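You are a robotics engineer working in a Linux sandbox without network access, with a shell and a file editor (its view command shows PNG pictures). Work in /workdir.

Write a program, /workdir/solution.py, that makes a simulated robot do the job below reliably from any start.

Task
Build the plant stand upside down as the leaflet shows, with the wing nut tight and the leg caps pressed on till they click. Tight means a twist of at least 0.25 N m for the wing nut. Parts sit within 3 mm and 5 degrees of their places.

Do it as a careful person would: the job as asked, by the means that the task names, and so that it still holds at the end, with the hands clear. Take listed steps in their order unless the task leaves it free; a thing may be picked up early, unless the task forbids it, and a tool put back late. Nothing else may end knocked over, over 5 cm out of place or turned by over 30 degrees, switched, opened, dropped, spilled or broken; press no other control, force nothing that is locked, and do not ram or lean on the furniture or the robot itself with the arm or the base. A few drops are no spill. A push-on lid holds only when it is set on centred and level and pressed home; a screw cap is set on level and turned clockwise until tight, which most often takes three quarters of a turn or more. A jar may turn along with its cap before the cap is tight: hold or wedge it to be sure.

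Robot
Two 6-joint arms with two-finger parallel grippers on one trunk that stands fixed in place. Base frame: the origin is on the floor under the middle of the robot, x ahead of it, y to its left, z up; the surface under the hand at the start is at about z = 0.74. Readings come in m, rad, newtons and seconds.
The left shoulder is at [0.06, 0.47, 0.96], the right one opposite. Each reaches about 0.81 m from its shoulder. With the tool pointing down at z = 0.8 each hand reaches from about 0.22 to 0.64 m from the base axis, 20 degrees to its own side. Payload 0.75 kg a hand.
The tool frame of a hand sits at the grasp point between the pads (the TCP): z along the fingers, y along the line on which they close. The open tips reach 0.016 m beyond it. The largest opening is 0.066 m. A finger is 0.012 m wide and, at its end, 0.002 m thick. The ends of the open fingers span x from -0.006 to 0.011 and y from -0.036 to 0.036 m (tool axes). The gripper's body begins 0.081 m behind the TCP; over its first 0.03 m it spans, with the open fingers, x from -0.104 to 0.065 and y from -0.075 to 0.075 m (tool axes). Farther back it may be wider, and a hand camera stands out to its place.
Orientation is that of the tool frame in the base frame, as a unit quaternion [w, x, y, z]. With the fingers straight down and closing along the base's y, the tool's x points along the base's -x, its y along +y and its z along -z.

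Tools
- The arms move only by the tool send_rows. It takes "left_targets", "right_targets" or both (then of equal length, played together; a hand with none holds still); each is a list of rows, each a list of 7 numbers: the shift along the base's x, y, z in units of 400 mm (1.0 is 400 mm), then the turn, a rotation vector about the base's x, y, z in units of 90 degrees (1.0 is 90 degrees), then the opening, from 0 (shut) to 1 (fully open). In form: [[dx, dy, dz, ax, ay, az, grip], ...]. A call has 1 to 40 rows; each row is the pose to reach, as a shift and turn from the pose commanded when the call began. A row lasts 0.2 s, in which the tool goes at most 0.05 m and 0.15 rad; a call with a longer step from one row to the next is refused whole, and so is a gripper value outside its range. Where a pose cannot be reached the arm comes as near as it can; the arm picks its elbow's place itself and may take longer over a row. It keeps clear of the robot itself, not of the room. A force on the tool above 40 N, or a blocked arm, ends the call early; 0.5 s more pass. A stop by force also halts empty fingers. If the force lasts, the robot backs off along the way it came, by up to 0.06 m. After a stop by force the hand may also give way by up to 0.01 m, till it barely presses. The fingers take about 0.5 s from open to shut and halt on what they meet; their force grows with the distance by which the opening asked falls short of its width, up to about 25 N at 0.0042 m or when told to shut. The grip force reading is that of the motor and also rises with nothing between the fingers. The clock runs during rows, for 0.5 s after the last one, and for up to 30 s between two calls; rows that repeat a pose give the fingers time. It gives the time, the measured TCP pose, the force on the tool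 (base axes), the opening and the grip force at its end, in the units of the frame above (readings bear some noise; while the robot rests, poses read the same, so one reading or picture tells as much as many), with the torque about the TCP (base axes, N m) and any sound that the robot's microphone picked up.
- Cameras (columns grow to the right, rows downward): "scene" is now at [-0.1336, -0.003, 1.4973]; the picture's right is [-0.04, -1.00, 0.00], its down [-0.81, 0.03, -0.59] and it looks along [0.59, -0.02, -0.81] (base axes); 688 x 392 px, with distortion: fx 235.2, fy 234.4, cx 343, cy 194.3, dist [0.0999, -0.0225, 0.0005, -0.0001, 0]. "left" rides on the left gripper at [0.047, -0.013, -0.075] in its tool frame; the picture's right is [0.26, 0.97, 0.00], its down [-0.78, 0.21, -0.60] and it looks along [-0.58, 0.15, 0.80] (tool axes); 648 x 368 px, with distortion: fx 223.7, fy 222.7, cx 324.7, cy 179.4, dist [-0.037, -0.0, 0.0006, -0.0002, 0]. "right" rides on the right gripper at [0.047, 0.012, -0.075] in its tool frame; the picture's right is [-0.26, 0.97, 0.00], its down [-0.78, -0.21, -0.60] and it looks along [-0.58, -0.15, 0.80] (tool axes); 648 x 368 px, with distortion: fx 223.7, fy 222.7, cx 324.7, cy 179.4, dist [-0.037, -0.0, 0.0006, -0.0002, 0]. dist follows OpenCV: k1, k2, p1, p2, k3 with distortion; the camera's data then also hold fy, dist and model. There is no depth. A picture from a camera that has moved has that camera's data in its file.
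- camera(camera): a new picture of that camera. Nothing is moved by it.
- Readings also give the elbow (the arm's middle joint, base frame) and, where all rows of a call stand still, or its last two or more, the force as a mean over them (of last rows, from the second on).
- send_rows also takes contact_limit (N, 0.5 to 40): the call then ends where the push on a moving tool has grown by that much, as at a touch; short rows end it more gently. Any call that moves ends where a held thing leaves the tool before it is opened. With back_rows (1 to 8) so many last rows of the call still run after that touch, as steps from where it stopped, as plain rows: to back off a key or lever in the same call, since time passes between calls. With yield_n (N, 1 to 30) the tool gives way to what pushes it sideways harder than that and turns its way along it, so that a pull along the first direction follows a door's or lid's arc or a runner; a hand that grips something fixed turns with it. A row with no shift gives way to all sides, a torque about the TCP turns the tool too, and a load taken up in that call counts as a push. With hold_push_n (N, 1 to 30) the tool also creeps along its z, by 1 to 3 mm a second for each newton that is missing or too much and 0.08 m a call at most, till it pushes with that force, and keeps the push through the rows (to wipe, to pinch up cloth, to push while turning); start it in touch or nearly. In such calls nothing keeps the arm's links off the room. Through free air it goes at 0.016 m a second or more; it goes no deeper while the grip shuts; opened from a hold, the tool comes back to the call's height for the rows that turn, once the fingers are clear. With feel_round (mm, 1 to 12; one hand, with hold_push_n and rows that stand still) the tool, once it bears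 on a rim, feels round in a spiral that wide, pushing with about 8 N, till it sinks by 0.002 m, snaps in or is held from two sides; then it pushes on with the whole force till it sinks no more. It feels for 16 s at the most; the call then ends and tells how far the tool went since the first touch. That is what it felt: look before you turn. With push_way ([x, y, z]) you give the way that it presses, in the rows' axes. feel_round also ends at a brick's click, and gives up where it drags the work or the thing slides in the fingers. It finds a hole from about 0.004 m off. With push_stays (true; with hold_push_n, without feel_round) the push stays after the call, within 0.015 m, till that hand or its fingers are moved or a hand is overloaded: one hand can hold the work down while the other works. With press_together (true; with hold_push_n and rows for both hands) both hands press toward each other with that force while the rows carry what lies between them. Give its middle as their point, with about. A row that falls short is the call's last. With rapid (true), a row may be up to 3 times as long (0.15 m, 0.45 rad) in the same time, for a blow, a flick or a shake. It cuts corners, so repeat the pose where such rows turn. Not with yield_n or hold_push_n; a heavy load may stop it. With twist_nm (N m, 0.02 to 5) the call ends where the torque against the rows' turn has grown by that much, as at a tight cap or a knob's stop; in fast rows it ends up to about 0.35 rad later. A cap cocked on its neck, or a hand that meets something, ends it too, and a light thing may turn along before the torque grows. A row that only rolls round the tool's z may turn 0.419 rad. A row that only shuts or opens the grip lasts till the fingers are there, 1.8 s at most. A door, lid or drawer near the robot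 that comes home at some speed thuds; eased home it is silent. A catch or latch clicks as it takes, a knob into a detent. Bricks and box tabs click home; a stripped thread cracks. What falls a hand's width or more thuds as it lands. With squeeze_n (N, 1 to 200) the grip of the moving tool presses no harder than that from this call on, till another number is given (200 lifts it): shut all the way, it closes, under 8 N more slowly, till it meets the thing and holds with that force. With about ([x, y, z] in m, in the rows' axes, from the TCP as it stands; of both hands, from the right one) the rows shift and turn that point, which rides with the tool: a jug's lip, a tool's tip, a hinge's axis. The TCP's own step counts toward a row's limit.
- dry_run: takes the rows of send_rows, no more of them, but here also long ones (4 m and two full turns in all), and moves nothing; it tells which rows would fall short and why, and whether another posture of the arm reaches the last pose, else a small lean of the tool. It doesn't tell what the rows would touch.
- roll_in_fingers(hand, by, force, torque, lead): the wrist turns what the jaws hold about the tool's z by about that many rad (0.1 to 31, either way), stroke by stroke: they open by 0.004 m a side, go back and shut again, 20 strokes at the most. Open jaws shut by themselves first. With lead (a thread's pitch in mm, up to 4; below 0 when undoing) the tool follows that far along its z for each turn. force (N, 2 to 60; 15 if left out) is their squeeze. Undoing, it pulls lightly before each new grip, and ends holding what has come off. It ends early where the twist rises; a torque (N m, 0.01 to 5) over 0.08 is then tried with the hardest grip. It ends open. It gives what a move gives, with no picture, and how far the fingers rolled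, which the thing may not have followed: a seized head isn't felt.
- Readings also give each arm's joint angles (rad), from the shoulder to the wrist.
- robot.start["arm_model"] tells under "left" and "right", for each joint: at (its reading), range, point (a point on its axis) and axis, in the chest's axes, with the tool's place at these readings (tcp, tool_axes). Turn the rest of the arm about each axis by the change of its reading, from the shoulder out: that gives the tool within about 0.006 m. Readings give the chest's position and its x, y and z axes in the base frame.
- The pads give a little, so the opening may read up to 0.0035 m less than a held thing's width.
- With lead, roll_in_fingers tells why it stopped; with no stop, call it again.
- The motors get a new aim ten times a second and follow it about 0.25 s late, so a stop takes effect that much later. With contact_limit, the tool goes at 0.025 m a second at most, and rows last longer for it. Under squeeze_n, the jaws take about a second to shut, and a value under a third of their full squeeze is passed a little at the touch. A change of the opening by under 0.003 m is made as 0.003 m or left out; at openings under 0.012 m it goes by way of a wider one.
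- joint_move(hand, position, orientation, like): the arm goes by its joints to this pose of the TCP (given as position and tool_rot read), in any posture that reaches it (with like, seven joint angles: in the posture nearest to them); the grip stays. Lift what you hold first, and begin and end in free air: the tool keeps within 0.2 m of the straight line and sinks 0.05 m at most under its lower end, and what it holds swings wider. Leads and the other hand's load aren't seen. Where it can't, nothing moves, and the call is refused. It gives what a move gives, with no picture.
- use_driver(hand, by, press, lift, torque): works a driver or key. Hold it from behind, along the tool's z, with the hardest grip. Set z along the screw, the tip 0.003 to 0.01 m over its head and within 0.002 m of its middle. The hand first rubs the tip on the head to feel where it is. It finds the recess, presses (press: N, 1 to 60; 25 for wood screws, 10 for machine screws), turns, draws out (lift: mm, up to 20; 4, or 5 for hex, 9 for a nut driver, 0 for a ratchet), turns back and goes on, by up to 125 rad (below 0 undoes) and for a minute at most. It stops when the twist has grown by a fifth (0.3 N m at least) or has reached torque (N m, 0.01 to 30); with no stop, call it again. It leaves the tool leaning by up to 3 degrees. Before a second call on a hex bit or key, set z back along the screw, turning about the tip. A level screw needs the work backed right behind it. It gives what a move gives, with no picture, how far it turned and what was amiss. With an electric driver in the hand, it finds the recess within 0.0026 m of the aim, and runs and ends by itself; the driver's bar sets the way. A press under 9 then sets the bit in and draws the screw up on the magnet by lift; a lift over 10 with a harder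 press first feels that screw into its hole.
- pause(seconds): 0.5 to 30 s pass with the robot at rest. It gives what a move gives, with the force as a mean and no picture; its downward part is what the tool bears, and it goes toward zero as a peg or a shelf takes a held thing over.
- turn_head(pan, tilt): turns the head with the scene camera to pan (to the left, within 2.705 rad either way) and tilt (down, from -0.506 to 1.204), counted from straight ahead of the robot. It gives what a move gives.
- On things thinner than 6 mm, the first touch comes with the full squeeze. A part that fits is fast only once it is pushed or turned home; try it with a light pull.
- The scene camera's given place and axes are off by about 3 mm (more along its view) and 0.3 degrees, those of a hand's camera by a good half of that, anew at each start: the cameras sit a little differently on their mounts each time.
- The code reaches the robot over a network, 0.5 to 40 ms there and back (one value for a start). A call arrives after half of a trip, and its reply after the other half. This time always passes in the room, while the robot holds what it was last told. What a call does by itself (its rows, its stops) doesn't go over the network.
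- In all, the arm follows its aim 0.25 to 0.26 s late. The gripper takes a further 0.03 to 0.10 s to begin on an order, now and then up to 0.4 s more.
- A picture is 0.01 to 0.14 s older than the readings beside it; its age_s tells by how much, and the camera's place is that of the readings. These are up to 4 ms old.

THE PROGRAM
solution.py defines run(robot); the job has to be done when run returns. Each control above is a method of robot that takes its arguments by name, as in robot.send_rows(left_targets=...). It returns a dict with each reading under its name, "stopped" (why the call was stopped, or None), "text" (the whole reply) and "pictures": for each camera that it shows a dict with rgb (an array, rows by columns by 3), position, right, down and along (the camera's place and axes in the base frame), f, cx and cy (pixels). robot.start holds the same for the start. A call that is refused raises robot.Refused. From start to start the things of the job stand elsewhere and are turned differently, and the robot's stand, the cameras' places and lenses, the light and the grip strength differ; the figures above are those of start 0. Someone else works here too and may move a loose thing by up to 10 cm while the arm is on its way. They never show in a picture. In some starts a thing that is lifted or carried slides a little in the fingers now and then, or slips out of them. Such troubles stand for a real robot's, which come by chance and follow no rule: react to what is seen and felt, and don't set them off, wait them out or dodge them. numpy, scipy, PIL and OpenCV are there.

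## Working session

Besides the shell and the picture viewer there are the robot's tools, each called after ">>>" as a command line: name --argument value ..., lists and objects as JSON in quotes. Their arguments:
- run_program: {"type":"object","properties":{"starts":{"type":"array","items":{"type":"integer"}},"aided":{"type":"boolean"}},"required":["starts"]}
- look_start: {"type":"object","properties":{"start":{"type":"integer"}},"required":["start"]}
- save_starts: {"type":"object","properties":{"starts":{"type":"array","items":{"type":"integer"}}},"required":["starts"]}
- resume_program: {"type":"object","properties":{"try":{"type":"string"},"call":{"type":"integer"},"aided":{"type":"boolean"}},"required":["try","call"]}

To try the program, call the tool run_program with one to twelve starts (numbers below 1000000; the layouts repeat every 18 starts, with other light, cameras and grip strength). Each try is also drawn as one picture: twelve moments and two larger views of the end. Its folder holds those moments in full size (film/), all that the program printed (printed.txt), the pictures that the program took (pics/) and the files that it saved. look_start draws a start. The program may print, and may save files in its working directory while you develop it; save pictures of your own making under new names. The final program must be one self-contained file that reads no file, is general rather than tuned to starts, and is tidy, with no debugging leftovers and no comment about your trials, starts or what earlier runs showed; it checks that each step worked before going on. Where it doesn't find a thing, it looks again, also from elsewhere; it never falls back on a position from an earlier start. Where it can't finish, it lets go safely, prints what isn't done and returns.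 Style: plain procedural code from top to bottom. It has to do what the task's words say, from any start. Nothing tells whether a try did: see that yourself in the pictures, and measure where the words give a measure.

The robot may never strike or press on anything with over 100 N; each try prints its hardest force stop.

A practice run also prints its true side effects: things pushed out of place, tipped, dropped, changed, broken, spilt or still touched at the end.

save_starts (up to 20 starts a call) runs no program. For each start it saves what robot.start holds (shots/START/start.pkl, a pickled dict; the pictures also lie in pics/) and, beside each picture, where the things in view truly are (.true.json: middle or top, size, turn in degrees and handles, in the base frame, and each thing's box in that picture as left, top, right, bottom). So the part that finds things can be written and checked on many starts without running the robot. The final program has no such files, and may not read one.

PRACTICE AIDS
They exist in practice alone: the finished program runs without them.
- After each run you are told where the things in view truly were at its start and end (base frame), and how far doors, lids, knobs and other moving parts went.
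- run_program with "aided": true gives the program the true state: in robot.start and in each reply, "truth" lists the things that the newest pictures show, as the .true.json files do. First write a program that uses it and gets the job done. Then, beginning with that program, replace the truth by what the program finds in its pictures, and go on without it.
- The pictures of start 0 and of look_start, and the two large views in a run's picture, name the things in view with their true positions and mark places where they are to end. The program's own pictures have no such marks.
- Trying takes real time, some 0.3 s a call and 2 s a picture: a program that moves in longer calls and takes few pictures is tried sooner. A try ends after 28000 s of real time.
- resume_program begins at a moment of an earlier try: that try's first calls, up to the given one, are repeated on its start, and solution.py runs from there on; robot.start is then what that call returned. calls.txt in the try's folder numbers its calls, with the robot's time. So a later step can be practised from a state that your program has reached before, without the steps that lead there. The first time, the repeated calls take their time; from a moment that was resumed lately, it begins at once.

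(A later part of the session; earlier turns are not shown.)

```bash
cd /workdir; cat src/p7*.py
```

```text
# ---------------------------------------------------------------- finding things anywhere on the table
# Pictures are laid out on a ground grid. Patches of the right colour are tried with the models.

CELL = 0.004
GROUND = np.stack(np.meshgrid(np.arange(0.12, 1.0, CELL), np.arange(-0.72, 0.72, CELL), [TABLE], indexing="ij"), -1)[:, :, 0]
GREEN, GREY, WARM = range(3)
TINTS = np.array([(0, 0), (0.22, 0.2), (0.38, -0.25)])
PATCHES = dict(top=(WARM, 0.16, 0.02), leg=(WARM, 0.06, 0.003), disc=(GREY, 0.06, 0.003), cap=(GREY, 0.02, 0.01), nut=(GREY, 0.02, 0.008))


def ground_pixels(view, height):
    """The pixel of each grid cell at this height, and whether the picture shows it."""
    points = apply(inverse(view["pose"]), GROUND.reshape(-1, 3) + UP * height)
    shown = in_sight(view, points, [([box_solid(TRUNK[0][0])], inverse(view["pose"]))])
    shown &= np.hypot(points[:, 0], points[:, 1]) < 1.8 * points[:, 2]
    pixels = np.where(shown[:, None], np.rint(project(view, points)), 0).astype(int).reshape(GROUND.shape[:2] + (2,))
    return (pixels[..., 1], pixels[..., 0]), shown.reshape(GROUND.shape[:2])


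def colours(view):
    """Each pixel as green, grey or warm, judged against the table's own tint."""
    if "colours" not in view:
        light = np.log(cv2.GaussianBlur(view["image"], (0, 0), 0.7) + 6)
        tint = light[..., [0, 2]] - light[..., 1:2]
        pixels, shown = ground_pixels(view, 0)
        table = tint[pixels][shown & (GROUND[..., 0] < 0.8) & (tint[pixels].max(2) < -0.06)]
        tint -= np.median(table, 0) if len(table) > 100 else (-0.2, -0.22)
        view["colours"] = np.linalg.norm(tint[:, :, None] - TINTS, axis=3).argmin(2)
    return view["colours"]


def silhouettes(view, things):
    """The pixels that these things cover."""
    back = inverse(view["pose"])
    corners = [apply(back @ thing["pose"], box_corners(np.add(box, (-0.003, 0.003) * 3)))
               for thing in things if thing["pose"] is not None for box in thing["model"]["boxes"]]
    return cv2.dilate(outline_mask(view, [box for box in corners if box[:, 2].min() > 0.02]), np.ones((3, 3), np.uint8)) > 0


def find_table(job, view):
    """The outline of the green table top, as far as it is seen."""
    pixels, shown = ground_pixels(view, 0)
    green = cv2.morphologyEx((shown & (colours(view)[pixels] == GREEN)).astype(np.uint8), cv2.MORPH_OPEN, np.ones((9, 9), np.uint8))
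    _, labels, stats, _ = cv2.connectedComponentsWithStats(green)
    cells = GROUND[labels == 1 + stats[1:, cv2.CC_STAT_AREA].argmax()][:, :2]
    job["table"] = prism(cv2.convexHull(cells.astype(np.float32))[:, 0], 0, 1)[:-2]


def inside_table(job, points):
    """How far points lie within the table's outline."""
    return (job["table"][:, 3] - points[..., :2] @ job["table"][:, :2].T).min(-1)


def find_fixtures(job, view):
    """The white leaflet and what else stands at the back, as stepped boxes that lean back like the leaflet."""
    pixels, shown = ground_pixels(view, 0)
    colour, light, within = colours(view)[pixels], view["image"][pixels].mean(2), shown & (inside_table(job, GROUND) > 0.02)
    white = (colour == GREY) & (light > 1.5 * np.median(light[within & (colour == GREEN)])) & within
    white = cv2.morphologyEx(white.astype(np.uint8), cv2.MORPH_CLOSE, np.ones((11, 11), np.uint8))
    other = cv2.morphologyEx(white | (within & (colour != GREEN) & (GROUND[..., 0] > 0.74)), cv2.MORPH_OPEN, np.ones((13, 7), np.uint8))
    for outline in cv2.findContours(other, cv2.RETR_EXTERNAL, cv2.CHAIN_APPROX_SIMPLE)[0]:
        cv2.fillConvexPoly(other, cv2.convexHull(outline), 1)
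    job["fixtures"] = []
    for column in range(0, GROUND.shape[1] - 10, 10):
        cells = GROUND[:, column:column + 10][other[:, column:column + 10] > 0]
        if len(cells):
            front, left, right = cells[:, 0].min(), cells[:, 1].min() - 0.01, cells[:, 1].max() + 0.01
            job["fixtures"].append(([(front + 0.018 * k, 1.1, left, right, TABLE, TABLE + 0.068 * (k + 1)) for k in range(4)], np.eye(4)))


def support_height(job, point):
    top = job["top"]["pose"]
    on_top = top is not None and np.abs(place_of(inverse(top), point)[:2]).max() < TOP_HALF
    return TABLE + TOP_THICK * on_top


def patches(job, view, kind):
    """The middles of the patches that have this kind's colour and size and belong to nothing known.
    To a grey thing, the top and the plates of the legs on it are just ground."""
    colour, size, height = PATCHES[kind]
    ground = 0.004 if colour == GREY else -1
    known = [dict(job["top"], model=dict(boxes=[box for box in job["top"]["model"]["boxes"] if box[5] > ground]))] + job["things"][1:]
    pixels, shown = ground_pixels(view, height)
    within = np.maximum(inside_table(job, GROUND), inside_table(job, GROUND + (0.1, 0, 0))) > 0.01
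    cover = ((colours(view) == colour) & ~silhouettes(view, known))[pixels] & shown
    cells = int(size / CELL) | 1
    score = cv2.GaussianBlur(cv2.blur(cover.astype(np.float32), (cells, cells)), (0, 0), cells / 5)
    if size > 0.04:
        score -= 0.7 * cv2.blur(cover.astype(np.float32), (3 * cells, 3 * cells))
    else:
        score -= 1.4 * cv2.blur((cover | ~shown).astype(np.float32), (17, 17))
    score *= within & (GROUND[..., 0] < 0.76)
    found = []
    while len(found) < 8 and score.max() > 0.2:
        point = GROUND.reshape(-1, 3)[score.argmax()] + UP * height
        score[np.linalg.norm(GROUND - point, axis=2) < max(size, 0.026)] = 0
        eye = view["pose"][:3, 3]
        raised = point + (eye - point) * TOP_THICK / (eye - point)[2]
        if clearance(job["fixtures"] + [TRUNK], point[None, None])[0] > 0:
            found.append(raised if support_height(job, raised) > TABLE else point)
    return found


def fit_patch(job, view, thing, point):
    """The best fit to a patch, in any of the ways that the thing can lie."""
    model, kind = thing["model"], thing["kind"]
    floor = TABLE + TOP_THICK if kind == "top" else support_height(job, point)
    fits = []
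    for rest in RESTS[kind] if thing["dropped"] else RESTS[kind][:1]:
        pose = shifted(rest, np.r_[(point - place_of(rest, model["middle"]))[:2], floor])
        turn = model["period"] / 2 if tilt_of(rest) < 0.01 else np.pi
        fits.append(search_near(job, view, thing, pose, 0.03 if kind in ("top", "leg") else 0.014, turn, 1 + 4 * thing["dropped"]))
    return max(fits, key=merit)


def at_height(thing, pose, height, eye):
    """A pose slid along the line of sight from the eye till it has this height."""
    ray = place_of(pose, thing["model"]["middle"]) - eye
    return shifted(pose, ray * (height - pose[2, 3]) / ray[2])


def at_rest(job, thing, pose, eye=None):
    """A fitted pose, set exactly level on its support if it nearly is."""
    middle = place_of(pose, thing["model"]["middle"])
    floor = TABLE + TOP_THICK if thing["kind"] == "top" else support_height(job, middle)
    if thing["kind"] != "top" and (tilt_of(pose) > 0.05 or pose[2, 3] > floor + 0.007):
        return pose
    return levelled(pose if eye is None else at_height(thing, pose, floor, eye), floor)


def stands_out(job, view, thing, pose):
    """Whether a small thing lies on the table, with its green all round, or on the stand."""
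    inner = outline_mask(view, [apply(inverse(view["pose"]) @ pose, box_corners(box)) for box in thing["model"]["boxes"]])
    ring = cv2.dilate(inner, np.ones((13, 13), np.uint8)) > cv2.dilate(inner, np.ones((5, 5), np.uint8))
    lowest, colour = apply(pose, thing["model"]["edges"][:, :3])[:, 2].min(), colours(view)[ring & ~view["blind"]]
    if support_height(job, place_of(pose, thing["model"]["middle"])) > TABLE:
        return lowest < TABLE + TOP_THICK + 0.025 and (colour != GREY).sum() > 0.45 * ring.sum()
    return lowest < TABLE + 0.01 and (colour != GREY).sum() > 0.7 * ring.sum() and (colour == GREEN).sum() > 0.4 * ring.sum()


def find_things(job, view, kinds, farthest=np.inf):
    """Look in one picture for the things of these kinds whose places are not known."""
    for kind in kinds:
        missing = [thing for thing in job["things"] if thing["kind"] == kind and thing["pose"] is None]
        for point in patches(job, view, kind) if missing else ():
            if not missing or np.linalg.norm(point - view["pose"][:3, 3]) > farthest:
                continue
            thing = min(missing, key=lambda thing: np.linalg.norm(thing["last place"] - point))
            fit = fit_patch(job, view, thing, point)
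            pose = at_rest(job, thing, fit["pose"], view["pose"][:3, 3])
            note("   patch", kind, point.round(3), fit["count"], round(fit["share"], 2), stands_out(job, view, thing, pose)) if VERBOSE else 0  #D
            if not convincing(fit) or clearance(obstacles(job, missing), place_of(pose, thing["model"]["middle"])[None, None])[0] < 0:
                continue
            if kind not in ("cap", "nut") or stands_out(job, view, thing, pose):
                note("  found", kind, pose[:3, 3].round(3), round(np.degrees(yaw_of(pose))), "tilt", round(tilt_of(pose), 2), fit["count"], round(fit["share"], 2))  #D
                thing["pose"], missing = pose, [other for other in missing if other is not thing]


def well_seen(job, view, places):
    """Which places the picture shows from near by and with a margin all round."""
    points = apply(inverse(view["pose"]), (places[:, None] + round_edge(0, 0, 0.01, 0.022, 4)[:, :3]).reshape(-1, 3))
    seen = in_sight(view, points, neighbours(job, view, None)) & (np.linalg.norm(points, axis=1) < 0.42)
    return seen.reshape(-1, 4).all(1)


def look_toward(job, arm, target, distance, places, worth):
    """Take a picture toward the target, from where it shows most of the places that are worth seeing."""
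    poses = np.concatenate([viewpoints(job, arm, target, distance + more, TABLE + 0.06) for more in (0, 0.06)])
    if len(poses) == 0:
        return None
    rays = target - place_of(poses, arm["mount"][:3, 3])
    slant = np.hypot(rays[:, 0], rays[:, 1]) / -rays[:, 2]
    effort = np.abs(backward(arm["hand"], poses) - true_joints(arm)) @ (0.3, 0.3, 0.3, 0.1, 0.1, 0.05)
    poses = poses[np.argsort(effort + slant + job["chance"].random(len(poses)))[:20]]
    lens = dict(arm["lens"], blind=finger_mask(arm["lens"], arm["mount"], arm["opening"]))
    travel(job, arm, max(poses, key=lambda pose: worth @ well_seen(job, dict(lens, pose=pose @ arm["mount"]), places)))
    return hand_view(job, arm)


def nearer_arm(job, place):
    return job["left" if place[1] > 0 else "right"]


def find_missing(job, kinds):
    """Find the things of these kinds: round where they were last, then farther and farther off."""
    def missing():
        return [thing for thing in job["things"] if thing["kind"] in kinds and thing["pose"] is None]

    places = GROUND[::6, ::6].reshape(-1, 3)
    places = places[(np.maximum(inside_table(job, places), inside_table(job, places + (0.04, 0, 0))) > 0) & (places[:, 0] < 0.74)]
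    places = places[clearance(job["fixtures"] + [TRUNK], places[:, None]) > 0.01]
    places[:, 2], unseen = [support_height(job, place) for place in places], np.ones(len(places))
    for look in range(16):
        if look == 2 and any(thing["kind"] in ("top", "leg", "disc") for thing in missing()):
            find_things(job, scene_view(job), ("top", "leg", "disc"))
        if not missing():
            return
        spread = 0.08 if missing()[0]["seen before"] else 0.6
        worth = unseen / (1 + (np.linalg.norm(places - missing()[0]["last place"], axis=1) / spread) ** 2) ** 2
        distances = np.linalg.norm(places[:, None] - places, axis=2)
        target = places[((distances < spread / 5 + 0.02) @ worth * np.sqrt(unseen)).argmax()]
        view = look_toward(job, nearer_arm(job, target), target, 0.2 if missing()[0]["seen before"] else 0.28, places, worth)
        unseen[np.linalg.norm(places - target, axis=1) < 0.05] *= 0.5
        if view:
            find_things(job, view, list(PATCHES), 0.45)
            unseen[well_seen(job, view, places)] *= 0.15
    if missing():
        raise Setback("the %s is not to be seen" % missing()[0]["kind"])


def lose(thing):
    """Forget a thing's pose. Till a big thing is found again, the arms keep off all that is round its last place."""
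    place = np.r_[place_of(thing["pose"], thing["model"]["middle"])[:2], TABLE]
    half, height = np.max(thing["model"]["boxes"], 0)[[1, 5]] + (0.05, thing["pose"][2, 3] - TABLE)
    zone = [([centred_box(half, half, -0.1, min(height, 0.15))], upright(*place))] if thing["kind"] in ("top", "leg") else []
    thing.update({"last place": place, "seen before": True, "pose": None, "zone": zone})


def fit_again(job, view, thing, model=None):
    """The best fit near a thing's known pose. A cap's bevel makes it seem larger or smaller than it is."""
    pose, eye = thing["pose"], view["pose"][:3, 3]
    fit = fit_resting(job, view, thing, pose, model=model)
    if thing["kind"] == "cap":
        fit = max([fit] + [fit_resting(job, view, thing, at_height(thing, pose, pose[2, 3] - less, eye), 2) for less in (0.003, 0.007)], key=merit)
        fit["pose"] = at_height(thing, fit["pose"], np.clip(fit["pose"][2, 3], pose[2, 3] - 0.001, pose[2, 3] + 0.003), eye)
    if fit["share"] < 0.8:
        fit = max([fit] + [fit_resting(job, view, thing, shifted(fit["pose"], shift), model=model)
                           for shift in 0.003 * np.vstack([np.eye(3), -np.eye(3)])], key=merit)
    if fit["share"] < 0.75:
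        fit = max(fit, search_near(job, view, thing, pose, 0.02, 0.3), key=merit)
    return fit


def see_again(job, view, thing, model=None):
    """The pose of a known thing as this picture shows it. If it has moved, the plan is void."""
    fit = fit_again(job, view, thing, model)
    note("  see", thing["kind"], fit["count"], round(fit["share"], 2), mm(difference(thing["pose"], fit["pose"]))) if not convincing(fit) or VERBOSE else 0  #D
    if fit["share"] > 0.75 and fit["count"] < 25:
        raise Setback("too little of the %s is in sight" % thing["kind"])
    if not convincing(fit) and not (thing["kind"] == "cap" and fit["share"] > 0.5 and bare_share(job, view, thing, fit["pose"]) < 0.1):
        lose(thing)
        find_things(job, view, [thing["kind"]])
        raise Setback("the %s is not where it was" % thing["kind"])
    thing["pose"] = at_rest(job, thing, fit["pose"])
    return fit["pose"]


def bare_share(job, view, thing, pose):
    """How much of the place where a thing should be shows the bare table."""
    radius, height = dict(top=(0.1, 0), leg=(0.024, 0.003), disc=(0.028, 0.003), cap=(0.005, CAP_HEIGHT), nut=(0.002, 0.008))[thing["kind"]]
    points = apply(inverse(view["pose"]) @ pose, round_edge(*thing["model"]["middle"][:2], height, radius, 16)[:, :3])
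    pixels = project(view, points[in_sight(view, points, neighbours(job, view, thing))]).astype(int)
    return (colours(view)[pixels[:, 1], pixels[:, 0]] == GREEN).sum() / max(12, len(pixels))


def watch(job, view, farthest=0.3):
    """Notice if someone has moved a loose thing. Small things are judged from near by only."""
    for thing in job["things"]:
        if thing["pose"] is None or any(job[hand]["load"] is thing for hand in HANDS) or tilt_of(thing["pose"]) > 0.1:
            continue
        distance = np.linalg.norm(thing["pose"][:3, 3] - view["pose"][:3, 3])
        if (distance < farthest or thing["kind"] not in ("cap", "nut")) and bare_share(job, view, thing, thing["pose"]) > 0.35:
            fit = fit_again(job, view, thing)
            note("  watch", thing["kind"], round(bare_share(job, view, thing, thing["pose"]), 2), round(distance, 2), fit["count"], round(fit["share"], 2), mm(difference(thing["pose"], fit["pose"])[:3]), "call", job["calls"])  #D
            if fit["share"] < 0.55 and bare_share(job, view, thing, fit["pose"]) > 0.3:
                lose(thing)
                find_things(job, view, [thing["kind"]])
                raise Setback("the %s has been moved" % thing["kind"])
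```

```bash
cd /workdir; cat src/p8*.py
```

```text
# ---------------------------------------------------------------- choosing grasps
# A grasp is a tool pose in the frame of a thing. Costs are infinite for what cannot be done.

def grasp_set(yaws, pitches, height, depth, across=0.003):
    """The pads meet on the thing's axis at this height, and the tips reach that much farther."""
    yaw, pitch = (grid.ravel() for grid in np.meshgrid(yaws, pitches))
    axes = pointing_down(yaw, pitch)
    return frame(axes, np.outer(height + 0.0015 * np.abs(np.sin(pitch)), UP) - axes @ (across, 0, TIP[2] - depth))


QUARTERS, ALL_ROUND, PITCHES = np.arange(4) * np.pi / 2, np.arange(16) * np.pi / 8, np.arange(-7, 8) * 0.15
GRASPS = dict(top=grasp_set(ALL_ROUND, PITCHES, 0.017, 0.007), leg=grasp_set(QUARTERS, PITCHES, 0.105, 0.008),
              disc=grasp_set(ALL_ROUND, PITCHES, 0.0105, 0.004), cap=grasp_set(QUARTERS, PITCHES, 0.0125, 0.004),
              nut=grasp_set((0, np.pi), PITCHES, 0.0072, 0.0035))
DRAGGING_GRASPS = np.concatenate([grasp_set(QUARTERS, PITCHES, 0.055, 0.007),
                                  shifted(grasp_set(QUARTERS[::2], PITCHES, 0.0115, 0.004), (0.072, 0, 0)),
                                  shifted(grasp_set(QUARTERS[1::2], PITCHES, 0.0115, 0.004), (0, 0.072, 0))])
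SCREWING_GRASPS = grasp_set((0, np.pi), [0], 0.0068, 0.0035, 0.0005)
WIDTH = dict(top=0.0098, leg=0.016, disc=0.029, nut=0.0195, cap=0.023)
MASS = dict(top=0.0, leg=0.63, disc=0.06, nut=0.02, cap=0.01)
BALANCE = dict(leg=(0.02, 0.02, 0.03))
TIPPING_HEIGHT = dict(nut=0.0165, cap=CAP_HEIGHT / 2)
FINGER_ROOM, HOVER = 0.022, 0.045


def backed(poses, distance):
    return shifted(poses, -distance * poses[..., :3, 2])


def burden_of(kind, grasps):
    return MASS[kind], place_of(inverse(grasps), BALANCE.get(kind, (0, 0, 0)))


def too_heavy(arm, kind, poses, grasps):
    """For tool poses with their grasps, whether the shoulder could not raise the thing there."""
    mass, centres = burden_of(kind, grasps)
    if mass < 0.3:
        return np.zeros(poses.shape[:-2], bool)
    return overloaded(arm["hand"], backward(arm["hand"], poses), (mass * 1.05, centres[..., None, :]))


def hand_costs(arm, blocks, poses, width):
    """What it costs to have the open hand at these poses, and to come and go along the fingers."""
    costs = np.full(len(poses), np.inf)
    able = reachable(arm, poses, 0.03) & reachable(arm, backed(poses, HOVER), 0.01)
    if able.any():
        poses, points = poses[able], gripper_points(min(FULL_OPENING, width + FINGER_ROOM))
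        gap = np.min([clearance(blocks, apply(backed(poses, back), points)) for back in (0, HOVER / 2, HOVER)], 0)
        floor = apply(poses, points)[..., 2].min(1) - TABLE
        joints = backward(arm["hand"], poses) - arm["offsets"]
        cramp = np.maximum(0, 0.15 - np.minimum(joints - JOINT_LOW, JOINT_HIGH - joints)).sum(1)
        lean = np.arccos(np.clip(-poses[:, 2, 2], -1, 1))
        cost = 60 * np.maximum(0, 0.015 - gap) + 3 * cramp + 0.7 * lean + 0.05 * np.abs(joints[:, 5])
        costs[able] = np.where((gap > 0.002) & (floor > 0.0012), cost, np.inf)
    return costs


def pick_costs(job, arm, thing, grasps, blocks=None, lifting=True):
    poses = thing["pose"] @ grasps
    costs = hand_costs(arm, blocks or obstacles(job), poses, grip_width(thing["kind"], grasps))
    return np.where(lifting & too_heavy(arm, thing["kind"], poses, grasps), np.inf, costs)


def grip_width(kind, grasps):
    """The nut is the wider when it is taken by the tips of its wings."""
    return 0.048 if kind == "nut" and np.all(np.abs(grasps[..., 0, 1]) > 0.7) else WIDTH[kind]


# ---------------------------------------------------------------- picking up and setting down

def held_pose(arm):
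    return tool_pose(arm) @ arm["hold"]


def holding(arm):
    return abs(arm["opening"] - arm["width"] + 0.001) < (0.008 if arm["width"] > 0.04 else 0.0036)


def check_hold(job, arm, view):
    """See how the thing sits between the pads now: it may have slid or swung, and the nut may have spun."""
    kind, camera, hold = arm["load"]["kind"], inverse(arm["mount"]), arm["hold"]
    tilt, axes = 0.05 if kind in ("leg", "top") else 0.006, np.kron(np.eye(2), hold[:3, :3])
    prior = axes.T @ trust(0.003, 0.003 if kind == "leg" else 0.0007, 0.003, tilt, tilt, 0.1 if kind == "nut" else 0.03) @ axes

    def best_of(trials, handicap):
        fit = max((refine(view, arm["load"]["model"], camera @ trial, prior) for trial in trials), key=merit)
        return dict(fit, rank=merit(fit) * handicap)

    fit, pivot = best_of([hold], 1), frame(np.eye(3), TIP - (0, 0, 0.005))
    if kind == "nut" and fit["share"] < 0.88:
        spun = [shifted(hold, (x, 0, 0)) @ upright(0, 0, 0, spin) for x in (-0.002, 0, 0.002) for spin in np.linspace(-0.75, 0.75, 13)]
        fit = max(fit, best_of(spun, 0.97), key=lambda fit: fit["rank"])
    if fit["share"] < 0.7:
        slides = [frame(about(1, swing), (0, 0, slide)) for slide in (0, 0.005, 0.01) for swing in np.linspace(-0.3, 0.3, 13)]
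        fit = max(fit, best_of([pivot @ slide @ inverse(pivot) @ hold for slide in slides], 0.8), key=lambda fit: fit["rank"])
    note("  hold", kind, fit["count"], round(fit["share"], 2), mm(difference(camera @ arm["hold"], fit["pose"]))) if VERBOSE or fit["share"] < 0.7 or np.abs(difference(camera @ arm["hold"], fit["pose"]) * (1, 1, 1, 0.1, 0.1, 0.02)).max() > 0.003 else 0  #D
    if not holding(arm):
        raise Setback("the %s has slipped" % kind)
    good = fit["share"] > (0.5 if np.linalg.norm(difference(camera @ hold, fit["pose"])[:3]) < 0.003 else 0.62)
    if good:
        arm["hold"] = arm["mount"] @ fit["pose"]
    return good


def take_hold(job, arm, thing, grasp):
    """Go to a thing, look, and shut the fingers on it."""
    arm["width"] = grip_width(thing["kind"], grasp)
    travel(job, arm, backed(thing["pose"] @ grasp, HOVER))
    set_opening(job, arm, arm["width"] + FINGER_ROOM)
    for _ in range(3):
        view = hand_view(job, arm)
        seen = see_again(job, view, thing)
        watch(job, view)
        if tilt_of(thing["pose"]) < 1e-6:
            seen = levelled(seen, seen[2, 3])
        if thing["kind"] == "disc":
            seen = seen @ upright(0, 0, 0, yaw_of(inverse(seen) @ tool_pose(arm) @ inverse(grasp)))
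        change = difference(tool_pose(arm), backed(seen @ grasp, HOVER))
        if np.linalg.norm(change * (1, 1, 1, 0.05, 0.05, 0.05)) < 0.008:
            break
        if np.isinf(hand_costs(arm, obstacles(job), (thing["pose"] @ grasp)[None], arm["width"])[0]):
            raise Setback("the %s needs another grasp" % thing["kind"])
        glide(job, arm, backed(seen @ grasp, HOVER))
    glide(job, arm, backed(seen @ grasp, 0.003))
    settle(job, arm, seen @ grasp)
    set_opening(job, arm, 0)
    hold = inverse(tool_pose(arm)) @ seen
    note(" took", arm["hand"], thing["kind"], thing["pose"][:3, 3].round(3), "lean", round(np.arccos(-tool_pose(arm)[2, 2]), 2), "op", arm["opening"], mm(difference(hold @ grasp, np.eye(4))[:3]), "call", job["calls"])  #D
    if not holding(arm):
        open_and_leave(job, arm)
        lose(thing)
        raise Setback("the fingers missed the %s" % thing["kind"])
    arm.update(load=thing, hold=shifted(hold, -(hold @ grasp)[:3, 3] * (0, 1, 0)))


def raise_load(job, arm, height):
    """Lift straight up; where the shoulder is too weak, by the elbow."""
    arm["burden"] = burden_of(arm["load"]["kind"], inverse(arm["hold"]))
    goal = shifted(tool_pose(arm), UP * height)
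    if overloaded(arm["hand"], true_joints(arm), arm["burden"]):
        for _ in range(3):
            steer(job, arm, goal, TIP, 0.0001, 0.002)
    else:
        glide(job, arm, goal)


def pick(job, arm, thing, grasp):
    take_hold(job, arm, thing, grasp)
    raise_load(job, arm, 0.015)
    check_hold(job, arm, hand_view(job, arm))


def open_and_leave(job, arm):
    set_opening(job, arm, arm["width"] + FINGER_ROOM)
    glide(job, arm, backed(tool_pose(arm), HOVER))


def let_go(job, arm):
    thing = arm["load"]
    thing["pose"] = at_rest(job, thing, held_pose(arm))
    arm.update(load=None, burden=NO_BURDEN)
    follow(job, arm, [true_joints(arm)], free=False)
    open_and_leave(job, arm)


def set_down(job, arm, spot):
    travel(job, arm, shifted(spot, UP * 0.014) @ inverse(arm["hold"]))
    view = hand_view(job, arm)
    check_hold(job, arm, view)
    watch(job, view)
    goal = shifted(spot, -UP * 0.002) @ inverse(arm["hold"])
    goal = shifted(goal, UP * max(0, support_height(job, spot[:3, 3]) - apply(goal, gripper_points(arm["opening"]))[:, 2].min()))
    glide(job, arm, goal, 0.008, free=False)
    steer(job, arm, goal, TIP, free=False)
    let_go(job, arm)


def slide(job, arm, spot):
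    """Drag what the fingers hold over the table to a spot, making up for the lag of the soft joints."""
    arm["burden"] = burden_of(arm["load"]["kind"], inverse(arm["hold"]))
    start, lag, done = tool_pose(arm), np.zeros(6), 0.0
    way = difference(start, levelled(spot, held_pose(arm)[2, 3]) @ inverse(arm["hold"]))
    stride = 0.02 / max(0.02, np.linalg.norm(way * (1, 1, 1, 0.1, 0.1, 0.1)))
    for _ in range(int(12 + 2 / stride)):
        behind = apart(tool_pose(arm), nudged(start, way * done))
        if done == 1 and behind < 0.005:
            break
        done = min(1, done + stride * (behind < 0.014))
        joints = backward(arm["hand"], nudged(start, way * done))
        follow(job, arm, [joints + lag], 0.012, free=False)
        lag += joints - true_joints(arm)
    note("  slid", round(done, 2), mm(behind), "steps", _, "lag", mm(lag), arm["force"])  #D
    check_hold(job, arm, hand_view(job, arm))


# ---------------------------------------------------------------- moving things to better places

def free_spots(job, thing, rest, keep_free, on_top):
    """Poses on the table, or on the bare top, at which a thing lying this way has room all round."""
    places, blocks = GROUND[::7, ::7].reshape(-1, 3), obstacles(job, [thing]) + keep_free
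    size = np.linalg.norm((thing["model"]["points"] - thing["model"]["middle"])[:, :2], axis=1).max()
    places = places[(inside_table(job, places) > size + 0.02) & (places[:, 0] < 0.62)]
    ring = np.vstack([round_edge(0, 0, 0.01, min(radius, 0.05), 16)[:, :3] for radius in (size, size / 2, 0)])
    places = places[clearance(blocks, places[:, None] + ring) > (0.012 if size > 0.04 else 0.028)]
    if on_top:
        raised = apply(job["top"]["pose"], round_edge(0, 0, 0, 0.06, 12)[:, :3])
        places = np.vstack([places, raised[clearance(obstacles(job, [thing, job["top"]]), raised[:, None] + ring) > 0.035]])
    tipped = shifted(rest, -place_of(rest, thing["model"]["middle"]) * (1, 1, 0))
    spots = (frame(about(2, ALL_ROUND + yaw_of(thing["pose"])), places[:, None]) @ tipped).reshape(-1, 4, 4)
    return spots[clearance(blocks, apply(spots, thing["model"]["points"])) > 0.014] if thing["kind"] == "leg" else spots


def sliding_room(job, arm, thing, grasp, spot):
    """The clearance on the straight way over the table."""
    start = thing["pose"] @ grasp
    poses = np.array([nudged(start, difference(start, spot @ grasp) * share) for share in np.linspace(0, 1, 16)])
    if not reachable(arm, poses).all():
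        return -1.0
    points = np.vstack([gripper_points(WIDTH[thing["kind"]]), apply(inverse(grasp), thing["model"]["points"])])
    gaps = clearance(obstacles(job, [thing]), apply(poses, points))
    return (gaps - min(gaps[0] - 0.002, 0.008)).min()


def choose_spot(job, arm, thing, grasps, costs, rest, taker, wanted, keep_free=(), sliding=False):
    """A grasp, and a spot from which the taker can then lift the thing with a wanted grasp."""
    kind, hand, middle = thing["kind"], arm["hand"], thing["model"]["middle"]
    order = np.argsort(costs)[:min(16, np.isfinite(costs).sum())]
    spots = free_spots(job, thing, rest, list(keep_free), taker is not arm and not job["built"] and kind != "leg")
    if len(order) == 0 or len(spots) == 0:
        return None
    grasps, costs, blocks = grasps[order], costs[order], obstacles(job, [thing])
    later = spots[:, None] @ wanted
    able = reachable(taker, later, 0.1)
    able[able] = ~too_heavy(taker, kind, shifted(later[able], UP * 0.02), wanted[np.nonzero(able)[1]])
    spots = spots[able.any(1) | (len(wanted) == 0)]
    before, after = backward(hand, thing["pose"] @ grasps), backward(hand, spots[:, None] @ grasps)
    places = place_of(spots, middle)
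    stretch = np.linalg.norm((places - SHOULDER[taker["hand"]])[:, :2], axis=1)
    total = costs + np.abs(after - before) @ (0, 0, 0, 0.1, 0.1, 0.6 if sliding else 0.1)
    total += (5 * np.linalg.norm(places - place_of(thing["pose"], middle), axis=1) + 6 * np.maximum(0, np.abs(stretch - 0.38) - 0.07))[:, None]
    total[~reachable(arm, spots[:, None] @ grasps, 0.05)] = np.inf
    if sliding:
        start = place_of(thing["pose"], middle)
        gaps = clearance(blocks, np.linspace(start, places, 12, axis=1) * (1, 1, 0) + UP * (TABLE + 0.005))
        total[gaps < gaps.max(initial=0) - 0.004] = np.inf
    else:
        total[too_heavy(arm, kind, thing["pose"] @ grasps, grasps) & (after[..., 1] < before[:, 1] + 0.03)] = np.inf
    best = np.argsort(total, axis=None)[:min(1500, np.isfinite(total).sum())]
    spot, grasp = np.unravel_index(best, total.shape)
    total = total.ravel()[best] + hand_costs(arm, blocks, spots[spot] @ grasps[grasp], grip_width(kind, grasps))
    for k in np.argsort(total)[:min(400, np.isfinite(total).sum())]:
        if sliding and sliding_room(job, arm, thing, grasps[grasp[k]], spots[spot[k]]) < 0:
            continue
        if len(wanted) == 0 or pick_costs(job, taker, dict(thing, pose=spots[spot[k]]), wanted, blocks).min() < 2:
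            return grasps[grasp[k]], spots[spot[k]]
    return None


def relocate(job, arm, thing, taker, wanted, keep_free=(), rest=None, grasps=None):
    """Carry a thing to a better spot, or drag it if it is too heavy out there. False if neither can be done."""
    kind, rest = thing["kind"], RESTS[thing["kind"]][0] if rest is None else rest
    grasps = GRASPS[kind] if grasps is None else grasps
    plan = choose_spot(job, arm, thing, grasps, pick_costs(job, arm, thing, grasps, lifting=len(wanted) > 0), rest, taker, wanted, keep_free)
    if plan:
        note(" relocate", arm["hand"], kind, "to", plan[1][:3, 3].round(3))  #D
        pick(job, arm, thing, plan[0])
        set_down(job, arm, plan[1])
    elif kind == "leg" and thing["pose"][2, 3] < TABLE + 0.003:
        costs = pick_costs(job, arm, thing, DRAGGING_GRASPS, lifting=False)
        plan = choose_spot(job, arm, thing, DRAGGING_GRASPS, costs, rest, taker, wanted, keep_free, sliding=True)
        if plan:
            note(" drag", arm["hand"], kind, "to", plan[1][:3, 3].round(3))  #D
            take_hold(job, arm, thing, plan[0])
            slide(job, arm, plan[1])
            let_go(job, arm)
    if plan:
        see_again(job, hand_view(job, arm), thing)
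    return plan is not None


def loose(job, kind):
    return [thing for thing in job["things"] if thing["kind"] == kind and thing["pose"] is not None]


def reach_to(arm, thing):
    return np.linalg.norm((thing["pose"][:3, 3] - SHOULDER[arm["hand"]])[:2])


def surroundings(pose, half):
    return [centred_box(half, half, -0.1, 0.2)], pose


def by_stand(job, margin=0.01):
    return [surroundings(job["top"]["pose"], TOP_HALF + margin)] if job["top"]["pose"] is not None else []


def is_by_stand(job, thing, margin):
    return clearance(by_stand(job, margin), thing["pose"][None, None, :3, 3])[0] < 0


def owner(job, thing):
    """The arm that is to fit a part: the left one takes the disc, the nut and the two legs and caps farthest left."""
    kind = thing["kind"]
    if kind in ("disc", "nut"):
        return job["left"]
    if kind == "leg":
        rank = sum(other["pose"][1, 3] > thing["pose"][1, 3] for other in loose(job, kind)) + sum(built == kind for built, _ in job["built"])
        return job["left" if rank < 2 else "right"]
    return nearer_arm(job, thing["pose"][:3, 3] + (0, 0.1, 0) * np.array(job["built"] == []))


def put_aside(job, thing, keep_free):
    """Move a thing out of the way, with whichever arm can, and leave it in its owner's reach."""
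    taker, wanted = owner(job, thing), GRASPS[thing["kind"]][np.abs(GRASPS[thing["kind"]][:, 2, 2]) > 0.999]
    other = job[OTHER_HAND[taker["hand"]]]
    return (relocate(job, taker, thing, taker, wanted, keep_free)
            or relocate(job, other, thing, other if thing["kind"] == "cap" else taker, wanted, keep_free))


def tipping_grasps(job, thing):
    """Grasps that close along the axis about which a fallen cap or nut has tipped: the nut by the tips of its wings."""
    pose = thing["pose"]
    yaw, pitch = (grid.ravel() for grid in np.meshgrid((-np.pi / 2, np.pi / 2), np.arange(-13, 20) * 0.05))
    axes = pointing_down(np.arctan2(pose[1, 0], pose[0, 0]) + yaw, pitch)
    poses = frame(axes, place_of(pose, UP * TIPPING_HEIGHT[thing["kind"]]) - axes @ (TIP - UP * 0.004))
    floor = max(TABLE, apply(pose, thing["model"]["edges"][:, :3])[:, 2].min())
    lowest = apply(poses, gripper_points(0.03)[:4])[..., 2].min(1)
    return inverse(pose) @ shifted(poses, np.outer(np.maximum(0, floor + 0.0015 - lowest), UP))


def tip_over(job, arm, thing, rest):
    """Pick a thing up with the hand leaning one way and set it down with the hand leaning the other."""
    grasps = tipping_grasps(job, thing)
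    able = apply(rest @ grasps, gripper_points(0.06))[..., 2].min(1) > 0.0015
    plan = choose_spot(job, arm, thing, grasps[able], pick_costs(job, arm, thing, grasps[able]), rest, arm, grasps[:0], by_stand(job))
    if plan:
        note(" tip", arm["hand"], thing["kind"], "to", plan[1][:3, 3].round(3))  #D
        pick(job, arm, thing, plan[0])
        set_down(job, arm, plan[1])
        thing["dropped"] = True
        lose(thing)
    return plan is not None, grasps, able


def set_upright(job, thing):
    """One move toward having a fallen cap or nut upright again: tip it, or take it to where that can be done."""
    kind, tilt = thing["kind"], np.arctan2(thing["pose"][2, 1], thing["pose"][2, 2]) % (2 * np.pi)
    arm = nearer_arm(job, thing["pose"][:3, 3])
    for arm in (arm, job[OTHER_HAND[arm["hand"]]]):
        for turn in (1.45, 1.3):
            done, grasps, able = tip_over(job, arm, thing, lying(kind, 0, tilt - turn))
            if done:
                return
        if relocate(job, arm, thing, arm, grasps[able], by_stand(job), lying(kind, 0, tilt), grasps):
            return
    clear_round(job, arm, thing)


def take_stock(job, kinds):
    """Find the things of these kinds, and set up those that have fallen over."""
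    for _ in range(6):
        find_missing(job, kinds)
        fallen = [thing for kind in kinds for thing in loose(job, kind) if tilt_of(thing["pose"]) > 1]
        if not fallen:
            return
        set_upright(job, fallen[0])
    raise Setback("the %s does not stand up" % fallen[0]["kind"])


def clear_round(job, arm, thing):
    """Move away what stands nearest to a thing on the side of the arm."""
    others = [near for near in job["things"] if near is not thing and near is not job["top"] and near["pose"] is not None]
    way = thing["pose"][:3, 3] + 0.06 * about(2, np.arctan2(*(SHOULDER[arm["hand"]] - thing["pose"][:3, 3])[1::-1]))[:, 0]
    for near in sorted(others, key=lambda near: np.linalg.norm(near["pose"][:3, 3] - way))[:3]:
        if np.linalg.norm(near["pose"][:3, 3] - way) < 0.17 and put_aside(job, near, by_stand(job) + [surroundings(upright(*way), 0.13)]):
            return
    raise Setback("the %s cannot be reached" % thing["kind"])


def make_ready(job, arm, thing, wanted):
    """One move toward having a thing where this arm can lift it with a wanted grasp."""
    if relocate(job, arm, thing, arm, wanted, by_stand(job)):
        return
    if thing["pose"][2, 3] > TABLE + 0.003 and relocate(job, arm, thing, arm, wanted[:0], by_stand(job)):
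        return
    if not relocate(job, job[OTHER_HAND[arm["hand"]]], thing, arm, GRASPS[thing["kind"]][::3]):
        clear_round(job, arm, thing)


def fetch(job, arm, kind, grasps, costs, place):
    """Pick up a loose part for a place, with one of these grasps, the costs of whose later use are given."""
    if np.isinf(costs).all():
        raise Setback("the place of the %s is out of reach" % kind)
    for _ in range(5):
        take_stock(job, ["top", kind])
        things = sorted(loose(job, kind), key=lambda thing: reach_to(arm, thing))
        on_stand = [thing for thing in things if thing["pose"][2, 3] > TABLE + 0.003]
        things = on_stand or things
        totals = np.array([costs + pick_costs(job, arm, thing, grasps, lifting=apart(thing["pose"], place) > 0.015)
                           + 2 * reach_to(arm, thing) for thing in things])
        which, grasp = np.unravel_index(totals.argmin(), totals.shape)
        if np.isfinite(totals.min()) and costs[grasp] < costs.min() + 1.5:
            pick(job, arm, things[which], grasps[grasp])
            return grasp
        make_ready(job, arm, things[0], grasps[np.argsort(costs)[:min(8, (costs < costs.min() + 1).sum())]])
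    raise Setback("the %s cannot be brought within reach" % kind)
```

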